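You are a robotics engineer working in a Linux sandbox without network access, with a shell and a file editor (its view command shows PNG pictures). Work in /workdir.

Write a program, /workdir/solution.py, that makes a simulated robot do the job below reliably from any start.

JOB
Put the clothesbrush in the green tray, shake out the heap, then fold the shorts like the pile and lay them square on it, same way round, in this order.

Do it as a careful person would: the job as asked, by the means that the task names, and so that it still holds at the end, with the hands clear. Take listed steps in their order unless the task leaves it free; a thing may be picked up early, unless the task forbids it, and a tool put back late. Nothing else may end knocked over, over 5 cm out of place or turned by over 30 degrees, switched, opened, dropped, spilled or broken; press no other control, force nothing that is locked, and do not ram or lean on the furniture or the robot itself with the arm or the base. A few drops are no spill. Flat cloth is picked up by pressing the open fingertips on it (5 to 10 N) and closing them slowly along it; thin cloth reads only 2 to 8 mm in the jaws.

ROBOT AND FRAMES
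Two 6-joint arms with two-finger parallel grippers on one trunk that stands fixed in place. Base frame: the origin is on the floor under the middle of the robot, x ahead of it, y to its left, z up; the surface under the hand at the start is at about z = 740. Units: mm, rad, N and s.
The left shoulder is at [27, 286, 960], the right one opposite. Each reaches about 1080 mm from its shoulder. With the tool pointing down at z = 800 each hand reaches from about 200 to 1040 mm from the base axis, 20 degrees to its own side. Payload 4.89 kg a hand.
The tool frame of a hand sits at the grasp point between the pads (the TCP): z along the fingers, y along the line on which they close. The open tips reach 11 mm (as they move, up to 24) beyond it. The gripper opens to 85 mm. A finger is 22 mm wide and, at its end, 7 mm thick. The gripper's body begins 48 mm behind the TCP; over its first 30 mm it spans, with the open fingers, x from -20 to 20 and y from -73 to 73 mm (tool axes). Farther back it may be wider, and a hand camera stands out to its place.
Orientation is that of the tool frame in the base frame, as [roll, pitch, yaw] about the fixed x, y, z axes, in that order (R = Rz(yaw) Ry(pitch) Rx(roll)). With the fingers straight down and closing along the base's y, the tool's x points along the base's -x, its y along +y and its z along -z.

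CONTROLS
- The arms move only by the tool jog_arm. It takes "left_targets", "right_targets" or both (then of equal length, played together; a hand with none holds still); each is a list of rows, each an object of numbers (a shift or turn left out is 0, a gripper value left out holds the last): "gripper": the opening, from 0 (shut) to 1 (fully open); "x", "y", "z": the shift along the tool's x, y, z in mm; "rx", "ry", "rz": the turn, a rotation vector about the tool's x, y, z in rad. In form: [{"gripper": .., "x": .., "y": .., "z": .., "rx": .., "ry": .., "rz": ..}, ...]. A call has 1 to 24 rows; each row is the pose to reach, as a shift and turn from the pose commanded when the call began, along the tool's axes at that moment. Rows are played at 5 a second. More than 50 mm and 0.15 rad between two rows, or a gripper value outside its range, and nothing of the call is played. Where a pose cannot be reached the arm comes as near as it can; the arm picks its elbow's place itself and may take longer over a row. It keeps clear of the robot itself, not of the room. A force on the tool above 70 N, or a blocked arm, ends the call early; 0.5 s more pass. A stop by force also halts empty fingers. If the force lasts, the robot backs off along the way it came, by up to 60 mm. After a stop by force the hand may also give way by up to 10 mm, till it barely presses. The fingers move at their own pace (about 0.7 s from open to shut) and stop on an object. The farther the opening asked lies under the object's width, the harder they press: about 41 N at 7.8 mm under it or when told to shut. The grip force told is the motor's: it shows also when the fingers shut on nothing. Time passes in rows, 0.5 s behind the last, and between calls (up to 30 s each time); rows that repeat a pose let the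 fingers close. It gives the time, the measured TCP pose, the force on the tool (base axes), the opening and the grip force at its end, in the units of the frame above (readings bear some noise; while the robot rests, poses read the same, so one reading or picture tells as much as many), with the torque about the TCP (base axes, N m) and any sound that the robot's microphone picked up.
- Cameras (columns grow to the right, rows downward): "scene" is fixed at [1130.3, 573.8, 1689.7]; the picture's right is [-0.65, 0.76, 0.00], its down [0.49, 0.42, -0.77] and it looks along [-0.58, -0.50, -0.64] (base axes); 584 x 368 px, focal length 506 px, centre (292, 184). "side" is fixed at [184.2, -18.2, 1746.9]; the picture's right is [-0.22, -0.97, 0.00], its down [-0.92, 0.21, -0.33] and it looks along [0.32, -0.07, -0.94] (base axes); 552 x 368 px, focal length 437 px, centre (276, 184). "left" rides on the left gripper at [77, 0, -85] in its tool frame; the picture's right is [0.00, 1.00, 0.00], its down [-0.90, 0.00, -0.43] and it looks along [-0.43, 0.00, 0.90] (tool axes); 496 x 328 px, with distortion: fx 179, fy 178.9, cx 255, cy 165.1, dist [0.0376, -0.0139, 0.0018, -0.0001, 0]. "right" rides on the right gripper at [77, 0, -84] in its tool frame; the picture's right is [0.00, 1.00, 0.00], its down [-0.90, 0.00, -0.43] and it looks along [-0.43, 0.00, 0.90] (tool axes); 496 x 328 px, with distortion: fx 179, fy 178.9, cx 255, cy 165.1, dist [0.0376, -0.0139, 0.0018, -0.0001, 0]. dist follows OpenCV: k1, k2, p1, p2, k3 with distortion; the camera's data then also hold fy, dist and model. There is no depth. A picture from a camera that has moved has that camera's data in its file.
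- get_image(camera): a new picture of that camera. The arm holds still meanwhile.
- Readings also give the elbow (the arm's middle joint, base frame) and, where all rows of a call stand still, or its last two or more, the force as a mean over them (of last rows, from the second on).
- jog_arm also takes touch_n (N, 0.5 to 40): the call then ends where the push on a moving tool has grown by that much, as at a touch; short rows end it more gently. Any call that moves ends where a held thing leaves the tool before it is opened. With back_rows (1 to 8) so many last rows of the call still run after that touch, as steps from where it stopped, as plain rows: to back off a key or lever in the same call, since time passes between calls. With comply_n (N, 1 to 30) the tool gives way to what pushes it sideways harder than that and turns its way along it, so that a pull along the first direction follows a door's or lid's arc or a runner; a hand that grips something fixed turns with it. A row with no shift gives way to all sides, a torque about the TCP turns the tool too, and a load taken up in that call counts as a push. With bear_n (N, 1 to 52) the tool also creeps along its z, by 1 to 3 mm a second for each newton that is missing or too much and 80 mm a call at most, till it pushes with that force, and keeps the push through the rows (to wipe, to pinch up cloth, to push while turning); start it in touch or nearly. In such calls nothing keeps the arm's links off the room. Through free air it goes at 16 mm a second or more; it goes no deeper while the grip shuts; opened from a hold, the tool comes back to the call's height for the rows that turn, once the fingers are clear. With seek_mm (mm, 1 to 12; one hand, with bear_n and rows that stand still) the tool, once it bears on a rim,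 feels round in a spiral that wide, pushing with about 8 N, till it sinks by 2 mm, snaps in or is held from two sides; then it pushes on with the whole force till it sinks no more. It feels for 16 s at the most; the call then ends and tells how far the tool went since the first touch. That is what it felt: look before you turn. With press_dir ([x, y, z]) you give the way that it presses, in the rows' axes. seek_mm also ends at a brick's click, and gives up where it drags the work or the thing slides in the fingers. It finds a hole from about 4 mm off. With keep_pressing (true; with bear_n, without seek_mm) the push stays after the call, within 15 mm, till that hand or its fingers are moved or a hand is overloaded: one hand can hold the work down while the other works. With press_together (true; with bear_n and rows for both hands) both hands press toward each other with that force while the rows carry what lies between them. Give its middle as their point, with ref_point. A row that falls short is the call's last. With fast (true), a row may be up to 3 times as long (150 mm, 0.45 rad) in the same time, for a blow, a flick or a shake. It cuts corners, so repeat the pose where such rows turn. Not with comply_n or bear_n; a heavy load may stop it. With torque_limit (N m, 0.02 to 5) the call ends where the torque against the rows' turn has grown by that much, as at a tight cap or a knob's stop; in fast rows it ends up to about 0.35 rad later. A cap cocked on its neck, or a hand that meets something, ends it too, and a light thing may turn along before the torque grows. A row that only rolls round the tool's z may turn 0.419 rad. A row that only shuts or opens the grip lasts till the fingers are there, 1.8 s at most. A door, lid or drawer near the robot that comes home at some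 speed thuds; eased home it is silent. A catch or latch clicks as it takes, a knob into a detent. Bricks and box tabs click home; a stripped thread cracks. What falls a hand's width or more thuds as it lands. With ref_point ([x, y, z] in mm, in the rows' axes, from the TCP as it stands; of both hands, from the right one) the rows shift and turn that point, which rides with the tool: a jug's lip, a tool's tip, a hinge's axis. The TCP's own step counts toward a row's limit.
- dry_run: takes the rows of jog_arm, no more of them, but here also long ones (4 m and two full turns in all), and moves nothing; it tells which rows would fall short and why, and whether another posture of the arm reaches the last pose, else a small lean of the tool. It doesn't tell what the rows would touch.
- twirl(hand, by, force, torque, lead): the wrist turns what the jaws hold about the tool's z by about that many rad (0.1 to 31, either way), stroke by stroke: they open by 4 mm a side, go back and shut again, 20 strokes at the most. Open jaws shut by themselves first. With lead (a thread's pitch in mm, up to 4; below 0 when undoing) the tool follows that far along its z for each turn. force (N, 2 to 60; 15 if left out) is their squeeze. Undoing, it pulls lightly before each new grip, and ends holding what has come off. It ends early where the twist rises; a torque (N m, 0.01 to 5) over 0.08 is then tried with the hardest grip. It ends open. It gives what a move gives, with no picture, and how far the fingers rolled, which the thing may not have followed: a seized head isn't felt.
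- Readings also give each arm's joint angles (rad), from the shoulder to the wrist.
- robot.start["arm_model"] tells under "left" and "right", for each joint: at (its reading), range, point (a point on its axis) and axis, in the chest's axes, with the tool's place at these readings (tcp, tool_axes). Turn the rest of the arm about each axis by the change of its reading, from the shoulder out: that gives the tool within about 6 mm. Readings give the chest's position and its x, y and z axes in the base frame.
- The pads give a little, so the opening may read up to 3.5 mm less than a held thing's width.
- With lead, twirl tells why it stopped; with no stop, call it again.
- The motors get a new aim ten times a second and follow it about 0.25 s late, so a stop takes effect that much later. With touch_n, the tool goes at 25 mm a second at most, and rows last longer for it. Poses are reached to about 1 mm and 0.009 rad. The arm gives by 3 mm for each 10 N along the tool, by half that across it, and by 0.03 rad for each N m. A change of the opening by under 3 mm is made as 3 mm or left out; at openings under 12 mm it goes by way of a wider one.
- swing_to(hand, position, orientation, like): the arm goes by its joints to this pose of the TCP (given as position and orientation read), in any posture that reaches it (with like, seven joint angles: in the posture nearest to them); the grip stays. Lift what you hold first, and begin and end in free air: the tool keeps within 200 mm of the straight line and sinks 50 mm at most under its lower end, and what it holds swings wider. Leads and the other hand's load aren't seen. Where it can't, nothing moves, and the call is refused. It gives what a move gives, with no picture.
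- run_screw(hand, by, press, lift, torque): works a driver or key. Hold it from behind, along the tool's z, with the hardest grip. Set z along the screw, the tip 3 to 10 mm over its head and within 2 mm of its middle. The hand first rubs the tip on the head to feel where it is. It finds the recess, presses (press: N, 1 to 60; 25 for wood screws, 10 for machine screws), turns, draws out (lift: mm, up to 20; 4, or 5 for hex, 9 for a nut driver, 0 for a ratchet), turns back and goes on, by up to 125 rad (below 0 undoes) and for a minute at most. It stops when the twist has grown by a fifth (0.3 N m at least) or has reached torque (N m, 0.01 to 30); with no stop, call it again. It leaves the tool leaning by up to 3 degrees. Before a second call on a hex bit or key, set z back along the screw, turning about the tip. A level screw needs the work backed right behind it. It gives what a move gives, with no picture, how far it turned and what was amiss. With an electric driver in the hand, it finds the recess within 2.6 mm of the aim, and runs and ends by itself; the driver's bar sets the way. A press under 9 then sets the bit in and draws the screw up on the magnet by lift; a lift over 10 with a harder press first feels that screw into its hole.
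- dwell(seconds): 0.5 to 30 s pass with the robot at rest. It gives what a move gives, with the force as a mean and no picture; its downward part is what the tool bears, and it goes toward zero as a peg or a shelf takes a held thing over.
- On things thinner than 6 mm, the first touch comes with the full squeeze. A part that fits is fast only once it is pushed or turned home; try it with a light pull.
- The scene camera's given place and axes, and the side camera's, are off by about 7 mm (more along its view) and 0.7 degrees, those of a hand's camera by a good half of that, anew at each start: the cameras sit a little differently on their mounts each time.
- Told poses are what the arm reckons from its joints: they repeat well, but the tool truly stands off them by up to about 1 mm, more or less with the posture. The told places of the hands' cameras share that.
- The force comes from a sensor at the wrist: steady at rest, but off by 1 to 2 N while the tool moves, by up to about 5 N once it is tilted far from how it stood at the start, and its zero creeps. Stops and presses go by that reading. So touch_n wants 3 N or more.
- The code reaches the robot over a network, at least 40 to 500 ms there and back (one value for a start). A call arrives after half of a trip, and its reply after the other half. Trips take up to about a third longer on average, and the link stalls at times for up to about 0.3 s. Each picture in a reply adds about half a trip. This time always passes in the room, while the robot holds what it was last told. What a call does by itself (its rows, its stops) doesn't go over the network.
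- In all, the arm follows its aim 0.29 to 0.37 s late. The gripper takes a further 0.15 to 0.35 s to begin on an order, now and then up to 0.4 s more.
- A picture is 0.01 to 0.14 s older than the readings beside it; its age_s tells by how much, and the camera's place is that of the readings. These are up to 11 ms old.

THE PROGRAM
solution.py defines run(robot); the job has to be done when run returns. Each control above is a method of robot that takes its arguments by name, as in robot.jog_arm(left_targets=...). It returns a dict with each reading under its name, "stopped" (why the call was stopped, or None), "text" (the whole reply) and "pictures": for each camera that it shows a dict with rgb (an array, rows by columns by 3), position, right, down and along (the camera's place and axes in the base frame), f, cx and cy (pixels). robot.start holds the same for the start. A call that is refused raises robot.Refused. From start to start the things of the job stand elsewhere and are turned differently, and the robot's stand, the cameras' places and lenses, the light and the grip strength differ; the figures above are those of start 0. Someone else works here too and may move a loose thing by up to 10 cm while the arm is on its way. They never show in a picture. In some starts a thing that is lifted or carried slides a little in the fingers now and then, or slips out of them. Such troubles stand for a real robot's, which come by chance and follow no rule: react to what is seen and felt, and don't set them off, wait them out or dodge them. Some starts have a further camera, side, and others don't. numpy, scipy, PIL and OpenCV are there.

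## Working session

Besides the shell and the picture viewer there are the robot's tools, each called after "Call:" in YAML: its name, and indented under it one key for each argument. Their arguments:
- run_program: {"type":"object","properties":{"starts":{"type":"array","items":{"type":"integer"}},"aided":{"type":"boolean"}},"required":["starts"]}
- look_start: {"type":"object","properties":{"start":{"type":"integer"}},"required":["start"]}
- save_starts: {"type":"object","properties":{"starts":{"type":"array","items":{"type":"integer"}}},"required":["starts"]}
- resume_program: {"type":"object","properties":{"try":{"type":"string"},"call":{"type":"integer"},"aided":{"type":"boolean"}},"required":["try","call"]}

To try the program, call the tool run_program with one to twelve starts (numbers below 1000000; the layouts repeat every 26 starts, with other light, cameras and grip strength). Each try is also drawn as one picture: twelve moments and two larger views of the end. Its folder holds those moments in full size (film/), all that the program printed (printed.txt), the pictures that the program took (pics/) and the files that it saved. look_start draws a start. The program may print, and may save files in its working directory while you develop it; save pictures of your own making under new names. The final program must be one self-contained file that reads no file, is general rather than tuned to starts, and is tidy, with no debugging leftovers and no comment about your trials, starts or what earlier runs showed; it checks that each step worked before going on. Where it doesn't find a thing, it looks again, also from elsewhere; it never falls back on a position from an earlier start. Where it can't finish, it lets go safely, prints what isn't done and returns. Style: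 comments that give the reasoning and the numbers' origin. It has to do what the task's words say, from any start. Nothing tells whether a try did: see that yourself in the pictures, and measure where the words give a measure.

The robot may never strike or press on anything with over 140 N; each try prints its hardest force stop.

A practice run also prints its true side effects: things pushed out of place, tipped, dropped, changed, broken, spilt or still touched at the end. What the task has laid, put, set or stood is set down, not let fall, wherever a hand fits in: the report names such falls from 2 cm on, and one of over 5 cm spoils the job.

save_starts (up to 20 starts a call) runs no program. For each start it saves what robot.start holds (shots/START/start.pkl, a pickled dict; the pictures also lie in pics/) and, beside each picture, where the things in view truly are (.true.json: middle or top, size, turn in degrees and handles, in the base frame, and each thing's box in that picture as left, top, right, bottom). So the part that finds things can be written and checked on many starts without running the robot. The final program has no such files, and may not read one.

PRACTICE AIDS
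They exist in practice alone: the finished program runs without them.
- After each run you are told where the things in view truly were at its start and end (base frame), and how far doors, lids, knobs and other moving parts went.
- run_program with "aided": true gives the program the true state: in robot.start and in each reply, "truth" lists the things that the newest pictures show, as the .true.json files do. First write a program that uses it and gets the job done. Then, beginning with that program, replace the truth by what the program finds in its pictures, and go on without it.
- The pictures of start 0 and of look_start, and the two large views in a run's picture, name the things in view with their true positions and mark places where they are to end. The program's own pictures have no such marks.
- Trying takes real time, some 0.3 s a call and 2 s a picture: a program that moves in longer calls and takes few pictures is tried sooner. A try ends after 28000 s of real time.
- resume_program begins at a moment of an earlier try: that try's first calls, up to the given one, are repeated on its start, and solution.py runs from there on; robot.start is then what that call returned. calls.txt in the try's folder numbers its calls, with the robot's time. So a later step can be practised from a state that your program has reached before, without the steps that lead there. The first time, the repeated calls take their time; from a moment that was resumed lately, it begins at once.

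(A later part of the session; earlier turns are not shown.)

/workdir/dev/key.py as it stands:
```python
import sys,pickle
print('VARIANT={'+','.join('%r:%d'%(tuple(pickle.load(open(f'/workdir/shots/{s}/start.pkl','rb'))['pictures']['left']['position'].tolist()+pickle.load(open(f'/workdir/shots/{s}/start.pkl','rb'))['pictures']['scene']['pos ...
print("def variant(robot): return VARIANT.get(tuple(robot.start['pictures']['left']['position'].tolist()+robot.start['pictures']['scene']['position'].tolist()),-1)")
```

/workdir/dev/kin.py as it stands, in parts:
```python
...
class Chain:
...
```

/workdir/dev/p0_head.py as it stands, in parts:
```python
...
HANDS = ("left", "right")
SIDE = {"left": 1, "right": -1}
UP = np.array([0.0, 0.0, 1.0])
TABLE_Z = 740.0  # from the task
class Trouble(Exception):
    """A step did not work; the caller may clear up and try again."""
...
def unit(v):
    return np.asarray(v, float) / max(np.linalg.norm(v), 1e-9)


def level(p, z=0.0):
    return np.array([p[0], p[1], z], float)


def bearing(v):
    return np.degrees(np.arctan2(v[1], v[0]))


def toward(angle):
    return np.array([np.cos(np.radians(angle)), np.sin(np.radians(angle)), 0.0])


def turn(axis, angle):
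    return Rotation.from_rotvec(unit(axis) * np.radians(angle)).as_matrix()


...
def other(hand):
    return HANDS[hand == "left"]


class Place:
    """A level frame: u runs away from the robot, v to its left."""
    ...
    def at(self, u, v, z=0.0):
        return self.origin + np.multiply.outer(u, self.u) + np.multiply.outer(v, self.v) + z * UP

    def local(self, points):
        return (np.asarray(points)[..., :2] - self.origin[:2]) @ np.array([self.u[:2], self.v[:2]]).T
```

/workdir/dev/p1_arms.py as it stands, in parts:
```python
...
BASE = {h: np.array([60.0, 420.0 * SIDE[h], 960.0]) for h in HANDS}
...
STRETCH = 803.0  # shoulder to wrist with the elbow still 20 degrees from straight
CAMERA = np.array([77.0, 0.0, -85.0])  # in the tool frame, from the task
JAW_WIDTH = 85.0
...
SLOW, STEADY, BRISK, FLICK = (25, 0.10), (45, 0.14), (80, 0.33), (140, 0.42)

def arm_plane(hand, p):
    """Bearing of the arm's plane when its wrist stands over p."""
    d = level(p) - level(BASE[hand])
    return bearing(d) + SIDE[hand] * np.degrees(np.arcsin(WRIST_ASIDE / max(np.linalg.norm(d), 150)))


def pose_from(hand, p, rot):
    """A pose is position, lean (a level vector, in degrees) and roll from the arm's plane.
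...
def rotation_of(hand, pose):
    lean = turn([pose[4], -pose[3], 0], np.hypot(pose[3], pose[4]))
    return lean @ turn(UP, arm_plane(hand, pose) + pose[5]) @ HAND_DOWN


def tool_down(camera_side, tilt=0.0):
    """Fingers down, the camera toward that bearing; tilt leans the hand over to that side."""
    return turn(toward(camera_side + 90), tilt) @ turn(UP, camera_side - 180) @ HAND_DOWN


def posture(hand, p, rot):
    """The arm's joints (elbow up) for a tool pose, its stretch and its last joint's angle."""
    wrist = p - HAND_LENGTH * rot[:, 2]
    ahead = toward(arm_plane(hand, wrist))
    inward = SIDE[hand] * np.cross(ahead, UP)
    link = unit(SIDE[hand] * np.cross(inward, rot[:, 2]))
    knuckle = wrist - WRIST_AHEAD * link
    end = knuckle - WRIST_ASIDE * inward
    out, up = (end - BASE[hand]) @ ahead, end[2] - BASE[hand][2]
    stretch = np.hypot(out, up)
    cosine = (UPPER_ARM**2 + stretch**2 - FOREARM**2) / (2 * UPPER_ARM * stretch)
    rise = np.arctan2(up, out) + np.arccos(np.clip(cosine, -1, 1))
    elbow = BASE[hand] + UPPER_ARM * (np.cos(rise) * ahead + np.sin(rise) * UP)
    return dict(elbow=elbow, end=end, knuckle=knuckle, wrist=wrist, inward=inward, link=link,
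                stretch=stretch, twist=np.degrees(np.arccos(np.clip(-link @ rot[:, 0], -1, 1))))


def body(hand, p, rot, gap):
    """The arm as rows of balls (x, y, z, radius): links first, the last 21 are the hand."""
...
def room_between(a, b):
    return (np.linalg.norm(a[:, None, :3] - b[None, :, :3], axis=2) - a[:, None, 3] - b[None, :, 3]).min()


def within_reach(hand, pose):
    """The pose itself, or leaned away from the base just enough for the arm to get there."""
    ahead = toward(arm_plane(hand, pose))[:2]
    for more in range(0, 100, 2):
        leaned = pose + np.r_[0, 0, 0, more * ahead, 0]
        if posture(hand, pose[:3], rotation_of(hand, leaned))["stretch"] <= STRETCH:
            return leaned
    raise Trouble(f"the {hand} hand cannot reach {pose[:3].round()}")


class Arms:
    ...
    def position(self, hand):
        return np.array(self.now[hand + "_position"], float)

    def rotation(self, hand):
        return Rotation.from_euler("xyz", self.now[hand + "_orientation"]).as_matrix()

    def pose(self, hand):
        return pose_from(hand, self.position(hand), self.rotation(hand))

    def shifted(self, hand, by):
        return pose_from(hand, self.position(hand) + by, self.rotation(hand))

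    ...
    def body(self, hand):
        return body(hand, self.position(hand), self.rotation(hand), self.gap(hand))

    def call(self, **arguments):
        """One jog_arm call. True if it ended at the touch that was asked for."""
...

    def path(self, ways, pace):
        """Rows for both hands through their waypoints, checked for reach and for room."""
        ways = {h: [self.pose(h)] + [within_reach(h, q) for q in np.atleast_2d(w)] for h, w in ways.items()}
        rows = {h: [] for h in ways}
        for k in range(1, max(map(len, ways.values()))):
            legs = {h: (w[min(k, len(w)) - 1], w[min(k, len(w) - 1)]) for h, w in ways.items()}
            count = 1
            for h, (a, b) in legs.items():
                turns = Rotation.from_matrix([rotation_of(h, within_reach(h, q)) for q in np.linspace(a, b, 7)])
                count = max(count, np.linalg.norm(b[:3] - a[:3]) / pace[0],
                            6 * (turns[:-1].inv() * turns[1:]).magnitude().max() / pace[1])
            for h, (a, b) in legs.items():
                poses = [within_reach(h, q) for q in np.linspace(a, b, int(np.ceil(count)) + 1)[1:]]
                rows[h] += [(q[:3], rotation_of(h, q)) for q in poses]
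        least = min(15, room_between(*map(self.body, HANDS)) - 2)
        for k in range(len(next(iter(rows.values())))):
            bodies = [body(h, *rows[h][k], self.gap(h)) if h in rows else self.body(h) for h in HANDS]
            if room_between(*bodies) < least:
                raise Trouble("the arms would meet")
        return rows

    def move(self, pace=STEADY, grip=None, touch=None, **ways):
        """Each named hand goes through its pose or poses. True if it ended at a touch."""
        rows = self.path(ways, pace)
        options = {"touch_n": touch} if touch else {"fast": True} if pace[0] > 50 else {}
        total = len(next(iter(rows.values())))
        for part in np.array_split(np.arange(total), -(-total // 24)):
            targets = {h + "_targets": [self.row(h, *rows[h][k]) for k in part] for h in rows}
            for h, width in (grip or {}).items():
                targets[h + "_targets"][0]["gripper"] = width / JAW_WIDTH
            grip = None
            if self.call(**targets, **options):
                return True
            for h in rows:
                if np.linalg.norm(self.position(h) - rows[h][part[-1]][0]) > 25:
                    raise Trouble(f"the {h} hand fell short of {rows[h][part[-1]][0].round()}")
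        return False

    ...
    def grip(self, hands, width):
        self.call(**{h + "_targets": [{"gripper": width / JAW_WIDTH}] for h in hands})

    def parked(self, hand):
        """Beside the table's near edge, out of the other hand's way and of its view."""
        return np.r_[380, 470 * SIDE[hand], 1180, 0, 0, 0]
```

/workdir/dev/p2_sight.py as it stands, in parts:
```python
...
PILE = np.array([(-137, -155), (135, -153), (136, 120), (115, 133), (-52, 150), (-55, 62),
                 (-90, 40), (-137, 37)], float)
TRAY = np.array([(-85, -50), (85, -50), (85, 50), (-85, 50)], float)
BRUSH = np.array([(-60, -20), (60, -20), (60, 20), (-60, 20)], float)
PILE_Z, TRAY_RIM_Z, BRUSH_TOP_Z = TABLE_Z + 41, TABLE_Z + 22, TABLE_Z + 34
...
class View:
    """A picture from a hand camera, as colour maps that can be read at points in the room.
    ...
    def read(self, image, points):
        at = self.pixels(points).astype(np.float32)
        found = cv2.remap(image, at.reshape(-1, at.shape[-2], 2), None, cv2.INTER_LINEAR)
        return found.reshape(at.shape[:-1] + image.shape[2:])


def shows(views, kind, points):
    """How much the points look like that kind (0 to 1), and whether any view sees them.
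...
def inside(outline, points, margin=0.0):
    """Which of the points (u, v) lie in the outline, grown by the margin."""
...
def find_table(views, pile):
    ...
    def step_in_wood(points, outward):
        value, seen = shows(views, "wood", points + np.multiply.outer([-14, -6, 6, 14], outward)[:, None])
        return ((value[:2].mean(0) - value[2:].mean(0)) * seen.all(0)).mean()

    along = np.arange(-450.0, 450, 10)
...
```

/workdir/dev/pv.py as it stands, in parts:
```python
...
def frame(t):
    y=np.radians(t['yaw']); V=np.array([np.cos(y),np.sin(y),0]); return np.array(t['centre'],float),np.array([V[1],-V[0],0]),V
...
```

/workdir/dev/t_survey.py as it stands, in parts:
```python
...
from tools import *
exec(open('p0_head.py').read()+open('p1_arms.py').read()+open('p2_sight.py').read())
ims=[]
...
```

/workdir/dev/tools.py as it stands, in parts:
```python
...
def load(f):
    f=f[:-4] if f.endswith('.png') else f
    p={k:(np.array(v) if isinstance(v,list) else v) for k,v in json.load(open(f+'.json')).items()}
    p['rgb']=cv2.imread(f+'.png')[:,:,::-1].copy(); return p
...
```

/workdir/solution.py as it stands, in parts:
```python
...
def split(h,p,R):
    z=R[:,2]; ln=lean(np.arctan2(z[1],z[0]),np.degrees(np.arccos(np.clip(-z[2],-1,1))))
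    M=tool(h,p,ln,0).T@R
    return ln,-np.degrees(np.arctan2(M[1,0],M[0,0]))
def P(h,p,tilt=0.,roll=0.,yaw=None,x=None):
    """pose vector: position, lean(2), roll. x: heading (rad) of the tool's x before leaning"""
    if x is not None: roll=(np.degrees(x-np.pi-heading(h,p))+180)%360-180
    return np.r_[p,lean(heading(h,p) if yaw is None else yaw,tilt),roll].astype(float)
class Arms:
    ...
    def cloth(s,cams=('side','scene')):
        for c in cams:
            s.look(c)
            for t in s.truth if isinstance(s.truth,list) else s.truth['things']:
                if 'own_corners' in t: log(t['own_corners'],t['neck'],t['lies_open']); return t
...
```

View /workdir/v/a.png

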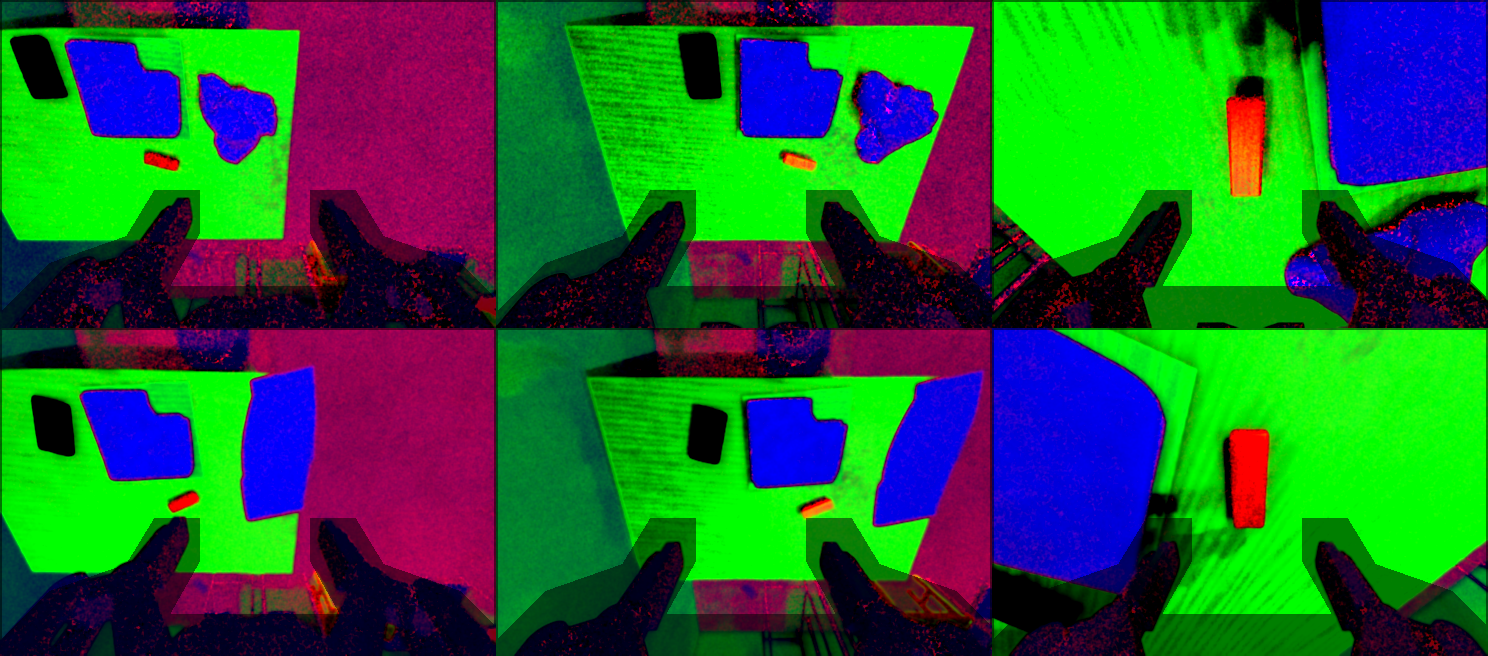

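```bash
cd /workdir/dev; python3 - <<'E'
s=open('p2_sight.py').read()
s=s.replace('''        value, seen = shows(views, "wood", points + np.multiply.outer([-14, -6, 6, 14], outward)[:, None])
        return ((value[:2].mean(0) - value[2:].mean(0)) * seen.all(0)).mean()
''','''        across = points + np.multiply.outer([-14, -6, 6, 14], outward)[:, None]
        wood, seen = shows(views, "wood", across)
        bare = seen.all(0) & (shows(views, "cloth", across)[0].max(0) < 0.7)
        return ((wood[:2].mean(0) - wood[2:].mean(0)) * bare).mean()
''')
s+='''
def cloth_patch(views, near, radius, z, allowed):
    """Points, 3 mm apart, of the largest piece of cloth in the allowed part of a square."""
    cells = np.arange(-radius, radius, 3.0)
    points = Place(near, 0).at(*np.meshgrid(cells, cells, indexing="ij"), z)
    mask = np.uint8((shows(views, "cloth", points)[0] > 0.58) & allowed(points))
    mask = cv2.morphologyEx(mask, cv2.MORPH_CLOSE, np.ones((3, 3), np.uint8))
    mask = cv2.morphologyEx(mask, cv2.MORPH_OPEN, np.ones((3, 3), np.uint8))
    count, labels, stats, _ = cv2.connectedComponentsWithStats(mask)
    if count < 2 or stats[1:, cv2.CC_STAT_AREA].max() < 300:  # less than a palm's worth
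        raise Trouble("the shorts are not in view")
    return points[labels == 1 + stats[1:, cv2.CC_STAT_AREA].argmax()]


def outermost(patch, direction):
    """The patch's farthest point that way, and the direction from it into the cloth."""
    far = patch @ direction
    tip = patch[far > far.max() - 3].mean(0)
    return tip, unit(patch[np.linalg.norm(patch - tip, axis=1) < 60].mean(0) - tip)

'''
open('p2_sight.py','w').write(s)
s=open('p1_arms.py').read()
s=s.replace('''        for k in range(1, max(map(len, ways.values()))):
''','''        for k in range(1, max(map(len, ways.values()))):
            pace = paces[min(k, len(paces)) - 1]
''').replace('def path(self, ways, pace):','def path(self, ways, paces):')
s=s.replace('''    def move(self, pace=STEADY, grip=None, touch=None, **ways):
        """Each named hand goes through its pose or poses. True if it ended at a touch."""
        rows = self.path(ways, pace)
        options = {"touch_n": touch} if touch else {"fast": True} if pace[0] > 50 else {}
''','''    def move(self, *paces, grip=None, touch=None, **ways):
        """Each named hand goes through its pose or poses. True if it ended at a touch.

        There is a pace for each leg; the last one holds for the rest.
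        """
        rows = self.path(ways, paces)
        options = {"touch_n": touch} if touch else {"fast": True} if max(paces)[0] > 50 else {}
        if paces[-1][0] > 50:  # the arm trails its rows: let it arrive before anything is read
            rows = {h: r + r[-1:] for h, r in rows.items()}
''')
open('p1_arms.py','w').write(s)
E
cat > p3_job.py <<'E'

# --------------------------------------------------------------------- job

WAIST, LENGTH = 390.0, 480.0


def together(steps):
    """A list of {hand: pose} as {hand: list of poses}."""
    return {h: [step[h] for step in steps] for h in steps[0]}


def radial(hand, p):
    return np.linalg.norm(level(p) - level(BASE[hand]))


class Job:
    def __init__(self, robot):
        self.robot, self.arms = robot, Arms(robot)
        self.wood = {}

    # ---- looking

    def look(self, hand):
        picture = self.robot.get_image(camera=hand)["pictures"][hand]
        view = View(picture, self.arms.body(other(hand)), self.wood.get(hand))
        self.wood[hand] = view.wood
        return view

    def lookout(self, hand, target, height):
        """A pose whose camera has the target in the clear part of its picture, from steeply above."""
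        side = arm_plane(hand, target) + 180
        for tilt in range(0, 65, 3):
            rot = tool_down(side, tilt)
            p = target + height * (0.14 * rot[:, 0] - rot[:, 2]) - rot @ CAMERA
            if posture(hand, p, rot)["stretch"] <= STRETCH:
                break
        return pose_from(hand, p, rot)

    def look_at(self, hand, target, height, clear=True):
        ways = {hand: self.lookout(hand, target, height)}
        if clear:
            ways[other(hand)] = self.arms.parked(other(hand))
        self.arms.move(BRISK, grip={h: JAW_WIDTH for h in ways}, **ways)
        return self.look(hand)

    def on_table(self, points, margin=0.0):
        u, v = np.moveaxis(self.table.local(points), -1, 0)
        return (u > margin) & (u < 780 - margin) & (v < self.left_edge - margin) & (v > self.left_edge - 1150)

    def off_pile(self, points):
        return self.on_table(points, -150) & ~inside(PILE, self.pile.local(points), 22)

    def survey(self):
        self.arms.move(BRISK, grip={h: JAW_WIDTH for h in HANDS},
                       left=pose_from("left", np.array([560, 240, 1300.0]), tool_down(180, -6)),
                       right=pose_from("right", np.array([670, -240, 1260.0]), tool_down(180, 2)))
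        views = [self.look(h) for h in HANDS]
        self.pile, score = find(views, "cloth", PILE, PILE_Z - 3, np.array([600.0, 0, 0]), 450, range(-72, 73, 6))
        self.table, self.left_edge = find_table(views, self.pile)
        log('pile', self.pile.origin, self.pile.angle, score, 'table', self.table.origin, self.table.angle, self.left_edge)
        self.strip = (175 + self.left_edge) / 2
        return views

    # ---- gripping

    def grip_turn(self, hand, point, closing, freedom=0, aside=None):
        """The tool's rotation for jaws that close along a bearing, give or take the freedom.

        The hand leans only about the closing line, so that both fingertips land together.
        """
        best = (np.inf, None)
        for change in range(-freedom, freedom + 1, 10):
            for side in (closing + change + 90, closing + change - 90):
                for tilt in range(-35, 36, 5):
                    rot = tool_down(side, tilt)
                    j = posture(hand, point + 40 * UP, rot)
                    cost = abs(tilt) + 0.7 * abs(change) + 0.1 * j["twist"]
                    if j["stretch"] > STRETCH or j["twist"] > 140 or cost > best[0]:
                        continue
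                    if aside is not None:
                        cost += 2 * max(0, 45 - room_between(body(hand, point + 40 * UP, rot, 60), aside))
                    best = min(best, (cost, rot), key=lambda b: b[0])
        if best[1] is None:
            raise Trouble(f"the {hand} hand cannot grip at {point.round()}")
        return best[1]

    def pinch(self, grips, width, slack=0):
        """Press the open fingertips on the cloth and close them along it. grips: {hand: (point, rotation)}."""
        self.arms.move(BRISK, STEADY, grip={h: width for h in grips},
                       **{h: [pose_from(h, p + z * UP, rot) for z in (110 + slack, 33 + slack)] for h, (p, rot) in grips.items()})
        for hand, (_, rot) in grips.items():
            widths = [width] * (4 + slack // 4) + list(np.linspace(width, 0, 5)[1:])
            self.arms.call(**{hand + "_targets": [{"gripper": float(w / JAW_WIDTH)} for w in widths]},
                           bear_n=7, press_dir=[float(c) for c in -rot[2]])
            say(self, 'pinched ' + hand)

    def let_go(self, hands, width=45, away=None):
        self.arms.grip(hands, width)
        self.arms.move(STEADY, **{h: self.arms.shifted(h, 110 * unit(UP - self.arms.rotation(h)[:, 2])) for h in hands})

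    def shake(self, hands, stroke):
        self.arms.move(FLICK, **{h: [self.arms.shifted(h, k * stroke) for k in (1, 1, -0.4, -0.4) * 2 + (0,)] for h in hands})

    # ---- the brush

    def tidy_brush(self, views):
        middle = self.table.at(350, 0)
        rim = lambda p: self.on_table(p, 10)
        brush, s1 = find(views, "brush", BRUSH, BRUSH_TOP_Z - 4, middle, 600, range(-90, 90, 12), rim)
        tray, s2 = find(views, "tray", TRAY, TRAY_RIM_Z, middle, 700, range(-90, 90, 12), rim)
        view = self.look_at("right", level(brush.origin, BRUSH_TOP_Z), 230)
        brush, s3 = find([view], "brush", BRUSH, BRUSH_TOP_Z - 2, brush.origin, 150, range(-90, 90, 12), rim)
        log('brush', brush.origin, brush.angle, s1, s3, 'tray', tray.origin, tray.angle, s2); truth(self, 'clothesbrush')
        p = level(brush.origin, TABLE_Z + 29)
        rot = self.grip_turn("right", p, brush.angle + 90)
        self.arms.move(BRISK, STEADY, right=[pose_from("right", p + z * UP, rot) for z in (70, 0)])
        self.arms.grip(["right"], 25)
        say(self, 'brush')
        q = level(tray.origin, p[2] + 5)
        tilt = np.degrees(np.arcsin(rot[2, 0]))
        options = [pose_from("right", q, tool_down(tray.angle + a, -tilt)) for a in (0, 180)]
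        put = min(options, key=lambda o: abs(o[5]))
        self.arms.move(STEADY, BRISK, STEADY, right=[self.arms.shifted("right", 90 * UP), put + np.r_[85 * UP, 0, 0, 0], put])
        self.let_go(["right"], 58)

    # ---- shaking out

    def take_tip(self, hand, patch, tip, inward, slack=0):
        point = level(tip + 22 * inward, TABLE_Z)
        rot = self.grip_turn(hand, point, bearing(inward) + 90, 40, self.arms.body(other(hand)))
        self.pinch({hand: (point, rot)}, 55, slack)

    def hang_from_left(self, u, v):
        top = np.r_[self.table.at(u, v, TABLE_Z + 770), 0, 0, 0]
        here = self.arms.position("left")
        self.arms.move(STEADY, BRISK, left=[self.arms.shifted("left", 120 * UP + 0.15 * level(top[:3] - here)), top])
        self.shake(["left"], 30 * self.table.v - 90 * UP)

    def find_hem_corner(self):
        view = self.look_at("left", self.table.at(280, self.strip, TABLE_Z), 520)
        patch = cloth_patch([view], self.table.at(280, self.strip), 450, TABLE_Z + 12, self.off_pile)
        tips = [outermost(patch, toward(a)) for a in range(0, 360, 10)]
        tips = [t for t in tips if self.on_table(t[0] + 22 * t[1], 30)]
        tips.sort(key=lambda t: (np.linalg.norm(patch - t[0], axis=1) < 60).sum())
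        tip, inward = tips[0]
        log('heap tip', tip, inward); truth(self)
        self.take_tip("left", patch, tip, inward, 12)
        self.hang_from_left(330, self.strip)
        spy(self, 'hang 1')
        path = [(470, 660), (150, 220), (110, 110)]
        self.arms.move(BRISK, STEADY, left=[np.r_[self.table.at(u, self.strip, TABLE_Z + z), 0, 0, 0] for u, z in path])
        self.arms.grip(["left"], JAW_WIDTH)
        view = self.look_at("left", self.table.at(380, self.strip, TABLE_Z), 380)
        patch = cloth_patch([view], self.table.at(350, self.strip), 350, TABLE_Z + 6, self.off_pile)
        tip, inward = outermost(patch, self.table.u)
        log('trail tip', tip, inward); truth(self)
        self.take_tip("left", patch, tip, inward)

    def find_second_corner(self):
        v = next((v for v in np.arange(self.strip, 0, -10) if radial("right", self.table.at(460, v)) < 985), 150)
        land = self.table.at(460, v, TABLE_Z)
        corner = level(self.pile.at(136, 140) - land)
        way = bearing(corner) - np.degrees(np.arcsin(min(130 / np.linalg.norm(corner), 1)))
        way = toward(self.table.angle + np.clip((way - self.table.angle) % 360, 90, 160))
        self.hang_from_left(*self.table.local(land + 100 * way))
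        spy(self, 'hang 2')
        self.arms.move(STEADY, left=[np.r_[land + d * way + z * UP, 0, 0, 0] for d, z in ((-10, 720), (250, 440), (320, 440))])
        view = self.look_at("right", land + 30 * way, 330, clear=False)
        patch = cloth_patch([view], land, 300, TABLE_Z + 6, self.off_pile)
        tip, inward = outermost(patch, -way)
        log('land', land, way, 'second tip', tip, inward); truth(self)
        self.take_tip("right", patch, tip, inward)

    def pair(self, place, u, z, half, lean=30, pitch=0, v=0):
        """Both hands on a line across the place, leaning apart, jaws closing across the hanging cloth."""
        return {h: pose_from(h, place.at(u, v + SIDE[h] * half, z),
                             turn(place.v, -pitch) @ tool_down(place.angle + 90 * SIDE[h], lean)) for h in HANDS}

    def lane(self):
        """Where the shorts are spread: a place on the table's near edge."""
        v = np.clip(self.table.local(np.array([self.table.at(460, 0)[0], 100, 0]))[1], 135, self.left_edge - 300)
        start = self.table.at(0, v)
        end = min((self.table.at(460, w) for w in np.arange(v - 100, v + 61, 10)),
                  key=lambda p: max(radial("right", p), radial("left", p - 180 * self.table.v), 950) + 0.1 * np.linalg.norm(p - start - 460 * self.table.u))
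        return Place(start, bearing(end - start))

    def lay_by_hems(self):
        lane = self.lane()
        self.arms.move(STEADY, right=self.arms.shifted("right", 200 * UP))
        self.arms.move(BRISK, **self.pair(lane, 280, TABLE_Z + 600, 250))
        self.shake(HANDS, 90 * lane.u + 30 * UP)
        spy(self, 'hem hold')
        path = [(470, 520), (470, 480), (260, 290), (50, 100)]
        self.arms.move(BRISK, STEADY, **together([self.pair(lane, u, TABLE_Z + z, 265) for u, z in path]))
        self.let_go(HANDS, 60)

    def waist_corners(self, lane, view):
        patch = cloth_patch([view], lane.at(300, 0), 450, TABLE_Z + 4, self.off_pile)
        along = lane.u
        for _ in range(2):
            across = np.cross(UP, along)
            corners = {h: outermost(patch, unit(along + 0.8 * SIDE[h] * across))[0] for h in HANDS}
            along = np.cross(unit(corners["left"] - corners["right"]), UP)
        log('waist', corners['left'], corners['right'], np.linalg.norm(corners["left"] - corners["right"])); truth(self)
        return corners, Place((corners["left"] + corners["right"]) / 2, bearing(along))

    def spread(self, lane, corners, waist):
        grips = {}
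        for h in HANDS:
            inward = -unit(waist.u + SIDE[h] * waist.v)
            point = level(corners[h] + (26 if VAR['across'] else 18) * inward, TABLE_Z)
            grips[h] = point, self.grip_turn(h, point, bearing(inward) + 90 * VAR['across'], 20)
        self.pinch(grips, 55)
        half = min(np.linalg.norm(grips["left"][0] - grips["right"][0]) / 2 - 12, 160)
        self.arms.move(STEADY, BRISK, **together([{h: self.arms.shifted(h, 100 * UP - 40 * lane.u) for h in HANDS},
                                                 self.pair(lane, 200, TABLE_Z + 590, half)]))
        self.arms.move(SLOW, touch=6, **self.pair(lane, 200, TABLE_Z + 590, 185))
        half = np.linalg.norm(self.arms.position("left") - self.arms.position("right")) / 2 - 8
        say(self, 'stretched %.0f' % half)
        self.shake(HANDS, 90 * lane.u + 30 * UP)
        spy(self, 'waist hold')
        edge = Place(lane.origin, self.table.angle)
        self.arms.move(BRISK, BRISK, STEADY, **together(
            [self.pair(edge, -80, TABLE_Z + 570, half, 25, -20), self.pair(edge, -80, TABLE_Z + 130, half, 25, -35),
             self.pair(lane, 20, TABLE_Z + 100, half, 25, -30), self.pair(lane, 350, TABLE_Z + 90, half, 25, 0),
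             self.pair(lane, 440, TABLE_Z + 40, half, 25, 0)]))
        self.let_go(HANDS, 50)

    # ---- folding

    def fold_lengthwise(self, corners, waist):
        point = level(corners["right"] - 24 * waist.u + 10 * waist.v, TABLE_Z)
        rot = self.grip_turn("left", point, waist.angle + 90, 20)
        self.pinch({"left": (point, rot)}, 55)
        start = self.arms.pose("left")
        goal = level(corners["left"] - 24 * waist.u - 35 * waist.v, TABLE_Z + 42)
        closing = 2 * waist.angle - bearing(rot[:, 1])
        end = pose_from("left", goal, self.grip_turn("left", goal, closing))
        arc = [start + (end - start) * (1 - np.cos(a)) / 2 + np.r_[VAR['arc'] * np.sin(a) * UP, 0, 0, 0] for a in np.linspace(0, np.pi, 9)[1:]]
        self.arms.move(STEADY, left=arc)
        self.let_go(["left"], 50)

    def stack(self, waist, corners, view):
        patch = cloth_patch([view], waist.at(-100, 100), 400, TABLE_Z + 8, self.off_pile)
        band = patch[waist.local(patch)[:, 0] > -45]
        ends = {h: outermost(band, unit(waist.u + 0.8 * SIDE[h] * waist.v))[0] for h in HANDS}
        log('band', waist.local(ends['left']), waist.local(ends['right']), 'was', waist.local(corners['left'])); truth(self, place=waist)
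        depth, width = VAR['bite']
        for h in ("right", "left"):
            inward = -unit(waist.u + SIDE[h] * waist.v)
            point = level(ends[h] + depth * inward, TABLE_Z + 4)
            rot = self.grip_turn(h, point, bearing(inward) + 90 * VAR['across2'], 20, self.arms.body(other(h)))
            self.pinch({h: (point, rot)}, width)
            if h == "right":
                self.arms.move(STEADY, right=pose_from(h, self.arms.position(h) + 8 * UP, tool_down(waist.angle - 110, 35)))
        half = np.linalg.norm(level(self.arms.position("left") - self.arms.position("right"))) / 2 - 5
        lane = Place(self.pile.at(0, -58), self.pile.angle)
        over = Place((self.arms.position("left") + self.arms.position("right")) / 2, waist.angle)
        self.arms.move(STEADY, BRISK, **together([self.pair(over, -50, TABLE_Z + 150, half), self.pair(over, -200, TABLE_Z + 570, half),
                                                 self.pair(lane, -50, PILE_Z + 530, half)]))
        self.arms.move(SLOW, touch=6, **self.pair(lane, -50, PILE_Z + 530, half + 20))
        half = np.linalg.norm(self.arms.position("left") - self.arms.position("right")) / 2 - 7
        say(self, 'stretched %.0f' % half)
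        self.shake(HANDS, 70 * lane.u + 30 * UP)
        spy(self, 'band hold')
        if VAR['edge']:
            path = [(-260, 520, -10), (-260, 90, -30), (-150, 70, -25), (100, 90, 0), (290, 200, 0)]
        else:
            path = [(-70, 500, 0), (-60, 455, 0), (40, 370, 0), (130, 290, 0), (185, 235, 0)]
        self.arms.move(BRISK if VAR['edge'] else STEADY, BRISK if VAR['edge'] else SLOW, STEADY if VAR['edge'] else SLOW, **together([self.pair(lane, u, PILE_Z + z, half, 30, pitch) for u, z, pitch in path]))
        spy(self, 'hem laid', lane)
        path = [(130, 235, 10), (40, 210, 20), (-50, 140, 30), (-100, 42, 40)]
        self.arms.move(STEADY, **together([self.pair(lane, u, PILE_Z + z, half, 30, pitch) for u, z, pitch in path]))
        spy(self, 'waist laid', lane)
        self.let_go(HANDS, 35)


def run(robot):
    job = Job(robot)
    start_dev(job)
    job.tidy_brush(job.survey())
    job.find_hem_corner()
    job.find_second_corner()
    job.lay_by_hems()
    lane = job.lane()
    for _ in range(VAR['spreads']):
        corners, waist = job.waist_corners(lane, job.look_at("left", lane.at(280, 0, TABLE_Z), 560))
        job.spread(lane, corners, waist)
    corners, waist = job.waist_corners(lane, job.look_at("left", lane.at(280, 0, TABLE_Z), 560))
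    job.fold_lengthwise(corners, waist)
    job.stack(waist, corners, job.look_at("left", waist.at(-160, 80, TABLE_Z), 520))
    job.look_at("right", job.pile.at(0, 0, PILE_Z), 420)
    truth(job, place=job.pile); spy(job, 'end', job.pile)
E
cat > d_dev.py <<'E'

import time
LOG=open('log.txt','w'); T0=time.time(); LAST={}; VAR={}
def log(*a):
    print(*[np.round(x,2 if abs(x).max()<=1 else 0).tolist() if isinstance(x,np.ndarray) else round(float(x),2) if isinstance(x,(float,np.floating)) else x for x in a],file=LOG,flush=True)
def say(job,m):
    n=job.arms.now; log(m,'t=%.0f wall=%.0f'%(n['t'],time.time()-T0),*[(h[0],[round(x) for x in n[h+'_position']],n[h+'_contact_force'],n[h+'_finger_gap']) for h in HANDS])
def truth(job,name='blue work shorts',place=None):
    T=LAST.get('truth') or []
    for t in T if isinstance(T,list) else T['things']:
        if t['name']==name:
            if 'own_corners' not in t: log('   TRUE',name,t['centre'],t['yaw']); return True
            C=np.array(t['own_corners']+[t['neck']])
            if place: C=np.c_[place.local(C),C[:,2]]
            log('   TRUE',C,'open',t['lies_open'],'top',t['top_z']); return True
def spy(job,m,place=None):
    say(job,m)
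    for c in ('scene','side'):
        if c in job.robot.start['pictures'] or c=='scene':
            job.robot.get_image(camera=c)
            if truth(job,place=place): break
class Tap:
    def __init__(s,r): s.r=r; s.start=r.start; s.Refused=r.Refused
    def get_image(s,**k):
        r=s.r.get_image(**k); LAST['truth']=r.get('truth'); return r
    def jog_arm(s,**k):
        r=s.r.jog_arm(**k)
        for l in r['text'].split('\n'):
            if 'out of reach' in l: log('!!',l[:220])
        if r['stopped']: log('stopped:',r['stopped'][:110])
        return r
    def __getattr__(s,n): return getattr(s.r,n)
def start_dev(job):
    job.robot=job.arms.robot=Tap(job.robot); k=variant(job.robot)
    VAR.update(variants(k)); log('variant',k,VAR)
E
cat > d_var.py <<'E'
def variants(k):
    return dict(across=k%2, across2=(k//2)%2, bite=(32,60) if (k//2)%2 else (45,62) if k%2 else (22,55), edge=(k//4)%2, arc=150 if k%3 else 110, spreads=1)
E
cat > build.sh <<'E'
#!/bin/bash
# usage: build.sh starts...   (dev build)
cd /workdir/dev
(cat p0_head.py p1_arms.py p2_sight.py p3_job.py d_dev.py d_var.py; python3 key.py "$@") > ../solution.py
python3 -m py_compile ../solution.py
E
chmod +x build.sh
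cat > fake.py <<'E'
"""Kinematic stand-in for the robot: draws flat polygons, to catch crashes and reach/clearance faults offline."""
import sys,pickle,json,glob,traceback,os
from stats import truth as true_of
os.makedirs('/tmp/fake',exist_ok=True)
src=open('../solution.py').read()
TR={n:true_of(n) for n in range(26)}
os.chdir('/tmp/fake'); exec(src)
sys.path.insert(0,'/workdir/dev'); from kin import Chain
class Fake:
    class Refused(Exception): pass
    def __init__(s,n):
        s.start=pickle.load(open(f'/workdir/shots/{n}/start.pkl','rb')); s.now=dict(s.start); s.T=TR[n]; s.minroom=1e9; s.rowsn=0; s.low=1e9
        s.ch={h:Chain(s.start,h) for h in HANDS}; s.q={h:np.array(s.start[h+'_joint angles'])[s.ch[h].idx] for h in HANDS}; s.bad=[]
    def jog_arm(s,**k):
        n=dict(s.now); lim=(150,.45) if k.get('fast') else (50,.15); P={}
        for h in HANDS:
            if h+'_targets' not in k: continue
            p=np.array(n[h+'_position']); R=Rotation.from_euler('xyz',n[h+'_orientation']).as_matrix(); last=(np.zeros(3),Rotation.identity()); P[h]=[]
            assert 1<=len(k[h+'_targets'])<=24
            for r in k[h+'_targets']:
                d=np.array([r.get(c,0) for c in 'xyz']); w=Rotation.from_rotvec([r.get('r'+c,0) for c in 'xyz'])
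                if np.linalg.norm(d-last[0])>lim[0] or (last[1].inv()*w).magnitude()>lim[1]: s.bad.append(('ROW',h,np.linalg.norm(d-last[0]).round(),round((last[1].inv()*w).magnitude(),2),(p+R@d).round()))
                last=d,w
                if 'gripper' in r: n[h+'_finger_gap']=max(85*r['gripper'],3)
                s.q[h],e=s.ch[h].ik(p+R@d,R@w.as_matrix(),s.q[h])
                if e>.01: s.bad.append(('IK',h,(p+R@d).round(),np.degrees(s.q[h]).round()))
                P[h].append(body(h,p+R@d,R@w.as_matrix(),n[h+'_finger_gap']))
            n[h+'_position']=(p+R@d-(8*UP if 'bear_n' in k else 0)).tolist(); n[h+'_orientation']=Rotation.from_matrix(R@w.as_matrix()).as_euler('xyz').tolist()
            m=len(k[h+'_targets'])
        A=Arms(s); A.now=s.now
        for i in range(m):
            b=[P[h][i] if h in P else A.body(h) for h in HANDS]; r=room_between(*b)
            if r<s.minroom: s.minroom=r; s.where=[x[-1,:3].round() for x in b]
        n['t']+=.2*m+.8; n['stopped']=None; n['text']=''; s.now=n; return n
    def get_image(s,camera): return {'pictures':{camera:None}}
if __name__=='__main__':
  exec(open('/workdir/dev/fake_eyes.py').read())
  for n in map(int,sys.argv[1:]) if len(sys.argv)>1 else range(26):
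    r=Fake(n); CUR['r']=r; CUR['n']=n; CUR['k']=0
    variant=lambda r:n
    try: run(r); e=''
    except Exception as x: e=traceback.format_exc().split('\n'); e=[l.strip()[-60:] for l in e if ', in ' in l][2:]+e[-2:]
    print(n,'t=%.0f room=%.0f'%(r.now['t'],r.minroom),r.where,r.bad[:3],e)
E
cat > fake_eyes.py <<'E'
CUR={}
X0={0:(300,400),1:(300,500),2:(450,350),3:(300,450),4:(350,350),5:(400,400),6:(400,500),7:(450,550),8:(300,550),9:(450,500),10:(450,350),11:(350,450),12:(300,400),13:(400,400),14:(300,350),15:(400,550),16:(400,350),17:(450,500),19:(300,400),20:(450,400),21:(350,450),22:(350,400),23:(400,400),24:(300,350),25:(300,500)}
Job.look=lambda s,h:None
def find(views,kind,*a):
    T=CUR['r'].T; t=T.get({'cloth':'folded blue shorts','tray':'green tray','brush':'clothesbrush'}[kind],{'centre':[860,-300],'yaw':130})
    return Place(t['centre'],t['yaw']-(0 if kind=='brush' else 90)),.8
def find_table(views,pile):
    if CUR['n']==18: return Place(pile.at(-180,0),42),520.
    x,y=X0[CUR['n']]; return Place([x,pile.origin[1]],0),y-pile.origin[1]
def cloth_patch(views,near,radius,z,allowed):
    import inspect; f=inspect.stack()[1]; job=f.frame.f_locals['self']; L=f.frame.f_locals
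    def poly(place,o):
        g=place.at(*np.mgrid[-700:700:3,-700:700:3],z); return g[inside(np.array(o,float),place.local(g))]
    if f.function=='find_hem_corner': return poly(Place(job.table.at(300,job.strip),job.table.angle),[(-150,-100),(100,-100),(170,0),(100,100),(-150,100)])
    if f.function=='find_second_corner': return poly(Place(L['land'],bearing(L['way'])),[(30,0),(130,-70),(300,-70),(300,70),(130,70)])
    if f.function=='waist_corners': return poly(Place(L['lane'].at(465,0),L['lane'].angle),[(0,-195),(0,195),(-45,195),(-300,295),(-300,-295),(-45,-195)])
    return poly(L['waist'],[(0,0),(0,195),(-45,195),(-300,295),(-300,0)])
E
./build.sh 0 && time python3 fake.py 2>&1 | cut -c1-420
```

```text
0 t=141 room=53 [array([ 616.,  225., 1167.]), array([723., 141., 846.])] [('IK', 'right', array([ 398., -280.,  856.]), array([ -34.,   -5.,  164.,  177.,   45., -129.])), ('IK', 'right', array([ 381., -280.,  823.]), array([ -40.,   28.,  164.,  214.,   42., -137.])), ('IK', 'right', array([ 381., -280.,  823.]), array([ -40.,   28.,  164.,  214.,   42., -137.]))] 
1 t=142 room=40 [array([ 616.,  225., 1167.]), array([704., 160., 846.])] [('IK', 'right', array([ 396., -189.,  823.]), array([ -7.,  43., 164., 245.,  56., -97.])), ('IK', 'right', array([ 396., -189.,  823.]), array([ -7.,  43., 164., 245.,  56., -97.])), ('IK', 'right', array([ 385., -199.,  856.]), array([ -11.,   26.,  164.,  230.,   53., -101.]))] 
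2 t=110 room=76 [array([ 610.,  186., 1172.]), array([864.,  95., 958.])] [] ['File "<string>", line 680, in stack', 'File "<string>", line 512, in grip_turn', 'Trouble: the right hand cannot grip at [884. 114. 744.]', '']
3 t=147 room=47 [array([ 616.,  225., 1167.]), array([762., 150., 846.])] [('IK', 'right', array([ 402., -228.,  856.]), array([ -17.,   16.,  164.,  211.,   52., -105.])), ('IK', 'right', array([ 385., -228.,  823.]), array([ -20.,   53.,  164.,  254.,   50., -108.])), ('IK', 'right', array([ 385., -228.,  823.]), array([ -20.,   53.,  164.,  254.,   50., -108.]))] 
4 t=144 room=47 [array([ 669.,  174., 1167.]), array([773.,  91., 846.])] [] 
5 t=144 room=46 [array([ 717.,  219., 1167.]), array([767.,  99., 876.])] [] 
6 t=109 room=230 [array([ 707.,  441., 1172.]), array([784., 199., 975.])] [] ['File "<string>", line 681, in stack', 'File "<string>", line 517, in pinch', 'File "<string>", line 216, in move', 'File "<string>", line 208, in path', 'Trouble: the arms would meet', '']
7 t=110 room=183 [array([884., 270., 824.]), array([846., -76., 824.])] [] ['File "<string>", line 680, in stack', 'File "<string>", line 512, in grip_turn', 'Trouble: the right hand cannot grip at [888. 116. 744.]', '']
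8 t=142 room=67 [array([ 609.,  317., 1167.]), array([724., 232., 846.])] [] 
9 t=142 room=50 [array([ 767.,  219., 1167.]), array([858., 153., 846.])] [] 
10 t=110 room=76 [array([ 610.,  192., 1172.]), array([864., 101., 958.])] [] ['File "<string>", line 680, in stack', 'File "<string>", line 512, in grip_turn', 'Trouble: the right hand cannot grip at [884. 114. 744.]', '']
11 t=147 room=37 [array([ 666.,  225., 1167.]), array([813., 150., 847.])] [] 
12 t=143 room=53 [array([ 616.,  225., 1167.]), array([723., 141., 846.])] [('IK', 'right', array([ 418., -285.,  856.]), array([ -33.,   -1.,  164.,  172.,   45., -134.])), ('IK', 'right', array([ 401., -287.,  823.]), array([ -38.,   18.,  164.,  195.,   42., -141.])), ('IK', 'right', array([ 401., -287.,  823.]), array([ -38.,   18.,  164.,  195.,   42., -141.]))] 
13 t=144 room=46 [array([ 717.,  219., 1167.]), array([767.,  99., 876.])] [] 
14 t=149 room=37 [array([ 383., -143.,  932.]), array([ 339., -354.,  904.])] [('IK', 'right', array([ 403., -331.,  856.]), array([ -46.,  -15.,  164.,  157.,   44., -142.])), ('IK', 'right', array([ 386., -330.,  823.]), array([ -53.,   -9.,  164.,  165.,   42., -152.])), ('IK', 'right', array([ 386., -330.,  823.]), array([ -53.,   -9.,  164.,  165.,   42., -152.]))] 
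15 t=109 room=183 [array([828., 276., 824.]), array([806., -72., 824.])] [] ['File "<string>", line 681, in stack', 'File "<string>", line 517, in pinch', 'File "<string>", line 216, in move', 'File "<string>", line 208, in path', 'Trouble: the arms would meet', '']
16 t=144 room=63 [array([ 709.,  201., 1167.]), array([779.,  78., 876.])] [] 
17 t=142 room=50 [array([ 767.,  219., 1167.]), array([858., 153., 846.])] [] 
18 t=4 room=346 [array([ 355.,  509., 1172.]), array([822., 154., 918.])] [] ['File "<string>", line 543, in tidy_brush', 'File "<string>", line 512, in grip_turn', 'Trouble: the right hand cannot grip at [836. 109. 769.]', '']
19 t=147 room=47 [array([ 616.,  225., 1167.]), array([762., 150., 846.])] [('IK', 'right', array([ 395., -288.,  856.]), array([ -37.,  -10.,  164.,  169.,   45., -133.])), ('IK', 'right', array([ 378., -288.,  823.]), array([ -44.,   11.,  164.,  194.,   42., -142.])), ('IK', 'right', array([ 378., -288.,  823.]), array([ -44.,   11.,  164.,  194.,   42., -142.]))] 
20 t=145 room=76 [array([ 767.,  219., 1167.]), array([876., 134., 847.])] [] 
21 t=143 room=39 [array([ 666.,  225., 1167.]), array([755., 160., 846.])] [('IK', 'right', array([ 419., -237.,  856.]), array([ -20.,   20.,  164.,  214.,   49., -110.])), ('IK', 'right', array([ 408., -247.,  890.]), array([ -24.,   -5.,  164.,  187.,   47., -115.])), ('IK', 'right', array([ 396., -257.,  923.]), array([ -29.,  -30.,  164.,  156.,   45., -121.]))] 
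22 t=148 room=37 [array([ 666.,  225., 1167.]), array([813., 150., 847.])] [('IK', 'right', array([ 423., -258.,  856.]), array([ -23.,   21.,  164.,  218.,   50., -108.])), ('IK', 'right', array([ 411., -267.,  890.]), array([ -27.,   -6.,  164.,  189.,   48., -113.])), ('IK', 'right', array([ 399., -276.,  923.]), array([ -33.,  -34.,  164.,  154.,   46., -120.]))] 
23 t=109 room=68 [array([ 560.,  268., 1172.]), array([813., 176., 958.])] [] ['File "<string>", line 681, in stack', 'File "<string>", line 517, in pinch', 'File "<string>", line 216, in move', 'File "<string>", line 208, in path', 'Trouble: the arms would meet', '']
24 t=142 room=50 [array([ 620.,  174., 1167.]), array([723.,  91., 846.])] [('IK', 'right', array([ 400., -350.,  823.]), array([ -53.,   -0.,  164.,  158.,   42., -162.])), ('IK', 'right', array([ 400., -350.,  823.]), array([ -53.,   -0.,  164.,  158.,   42., -162.])), ('IK', 'right', array([ 390., -361.,  856.]), array([ -58.,  -24.,  164.,  127.,   43., -169.]))] 
25 t=143 room=40 [array([ 615.,  246., 1167.]), array([704., 180., 846.])] [('IK', 'right', array([ 386., -174.,  890.]), array([  -6.,    7.,  164.,  206.,   53., -101.])), ('IK', 'right', array([ 376., -185.,  923.]), array([ -10.,  -15.,  164.,  181.,   51., -105.]))] 
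real	0m46.187s
user	0m45.570s
sys	0m0.680s
```

```bash
cd /workdir/dev; python3 - <<'E'
s=open('p1_arms.py').read()
s=s.replace('''                stretch=stretch, twist''','''                stretch=stretch, out=out, twist''')
s=s.replace('''    """The pose itself, or leaned away from the base just enough for the arm to get there."""
    ahead = toward(arm_plane(hand, pose))[:2]
    for more in range(0, 100, 2):
        leaned = pose + np.r_[0, 0, 0, more * ahead, 0]
        if posture(hand, pose[:3], rotation_of(hand, leaned))["stretch"] <= STRETCH:
            return leaned
''','''    """The pose itself, or leaned outward or inward just enough for the arm to get there."""
    ahead = unit(level(pose) - level(BASE[hand]))[:2] * (1 if radial(hand, pose) > 550 else -1)
    for more in range(0, 100, 2):
        leaned = pose + np.r_[0, 0, 0, more * ahead, 0]
        j = posture(hand, pose[:3], rotation_of(hand, leaned))
        if j["stretch"] <= STRETCH and j["out"] >= TUCK:
            return leaned
''')
s=s.replace('''CAMERA = np''','''TUCK = 170.0  # with the wrist any nearer to the base's axis, the elbow folds onto its stop
CAMERA = np''')
s=s.replace('''def arm_plane(''','''def radial(hand, p):
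    return np.linalg.norm(level(p) - level(BASE[hand]))


def arm_plane(''')
s=s.replace('''raise Trouble("the arms would meet")''','''raise Trouble(f"the arms would meet near {bodies[0][-1, :3].round()} {bodies[1][-1, :3].round()}")''')
open('p1_arms.py','w').write(s)
s=open('p3_job.py').read()
s=s.replace('''def radial(hand, p):
    return np.linalg.norm(level(p) - level(BASE[hand]))


''','')
s=s.replace("90 * VAR['across2'], 20,","90 * VAR['across2'], 20 + 50 * VAR['across2'],")
s=s.replace('''if j["stretch"] > STRETCH or j["twist"] > 140''','''if j["stretch"] > STRETCH or j["out"] < TUCK or j["twist"] > 140''')
open('p3_job.py','w').write(s)
E
./build.sh 0 && time python3 fake.py 0 2 6 7 10 14 15 23 24 25 2>&1 | cut -c1-420
```

```text
0 t=141 room=53 [array([ 616.,  225., 1167.]), array([723., 141., 846.])] [] 
2 t=110 room=78 [array([ 610.,  186., 1172.]), array([864.,  95., 958.])] [] ['File "<string>", line 683, in stack', 'File "<string>", line 519, in pinch', 'File "<string>", line 222, in move', 'File "<string>", line 214, in path', 'Trouble: the arms would meet near [ 758.  201. 1167.] [849. 106. 876.]', '']
6 t=109 room=230 [array([ 707.,  441., 1172.]), array([784., 199., 975.])] [] ['File "<string>", line 683, in stack', 'File "<string>", line 519, in pinch', 'File "<string>", line 222, in move', 'File "<string>", line 214, in path', 'Trouble: the arms would meet near [ 721.  228. 1167.] [821. 104. 877.]', '']
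7 t=148 room=33 [array([ 772.,  233., 1167.]), array([852.,  95., 876.])] [] 
10 t=110 room=79 [array([ 610.,  192., 1172.]), array([864., 101., 958.])] [] ['File "<string>", line 683, in stack', 'File "<string>", line 519, in pinch', 'File "<string>", line 222, in move', 'File "<string>", line 214, in path', 'Trouble: the arms would meet near [ 758.  201. 1167.] [849. 106. 876.]', '']
14 t=149 room=44 [array([ 620.,  174., 1167.]), array([762., 100., 846.])] [] 
15 t=109 room=183 [array([828., 276., 824.]), array([806., -72., 824.])] [] ['File "<string>", line 683, in stack', 'File "<string>", line 519, in pinch', 'File "<string>", line 222, in move', 'File "<string>", line 214, in path', 'Trouble: the arms would meet near [ 720.  233. 1167.] [814. 112. 877.]', '']
23 t=109 room=70 [array([ 560.,  268., 1172.]), array([813., 176., 958.])] [] ['File "<string>", line 683, in stack', 'File "<string>", line 519, in pinch', 'File "<string>", line 222, in move', 'File "<string>", line 214, in path', 'Trouble: the arms would meet near [ 717.  219. 1167.] [818. 105. 877.]', '']
24 t=142 room=50 [array([ 620.,  174., 1167.]), array([723.,  91., 846.])] [] 
25 t=143 room=40 [array([ 615.,  246., 1167.]), array([704., 180., 846.])] [] 
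real	0m16.826s
user	0m16.724s
sys	0m0.284s
```

```bash
cd /workdir/dev; python3 - <<'E'
s=open('p3_job.py').read()
s=s.replace('''        depth, width = VAR['bite']
''','''        depth, width = VAR['bite']
        self.arms.move(BRISK, left=pose_from("left", ends["left"] + 150 * waist.v - 60 * waist.u + 200 * UP, tool_down(waist.angle + 135, 20)))
''')
open('p3_job.py','w').write(s)
E
./build.sh 0 && python3 fake.py 2 6 10 15 23 2>&1 | cut -c1-420; ./build.sh 0 2 8 17 22 5 7 14 20 9 11 24
```

```text
2 t=150 room=76 [array([846., 280., 769.]), array([880., 120., 770.])] [] 
6 t=150 room=76 [array([830., 287., 769.]), array([836., 124., 770.])] [] 
10 t=150 room=76 [array([846., 280., 769.]), array([880., 120., 770.])] [] 
15 t=149 room=76 [array([830., 292., 769.]), array([836., 129., 770.])] [] 
23 t=151 room=70 [array([ 560.,  268., 1172.]), array([813., 176., 958.])] [] 
```

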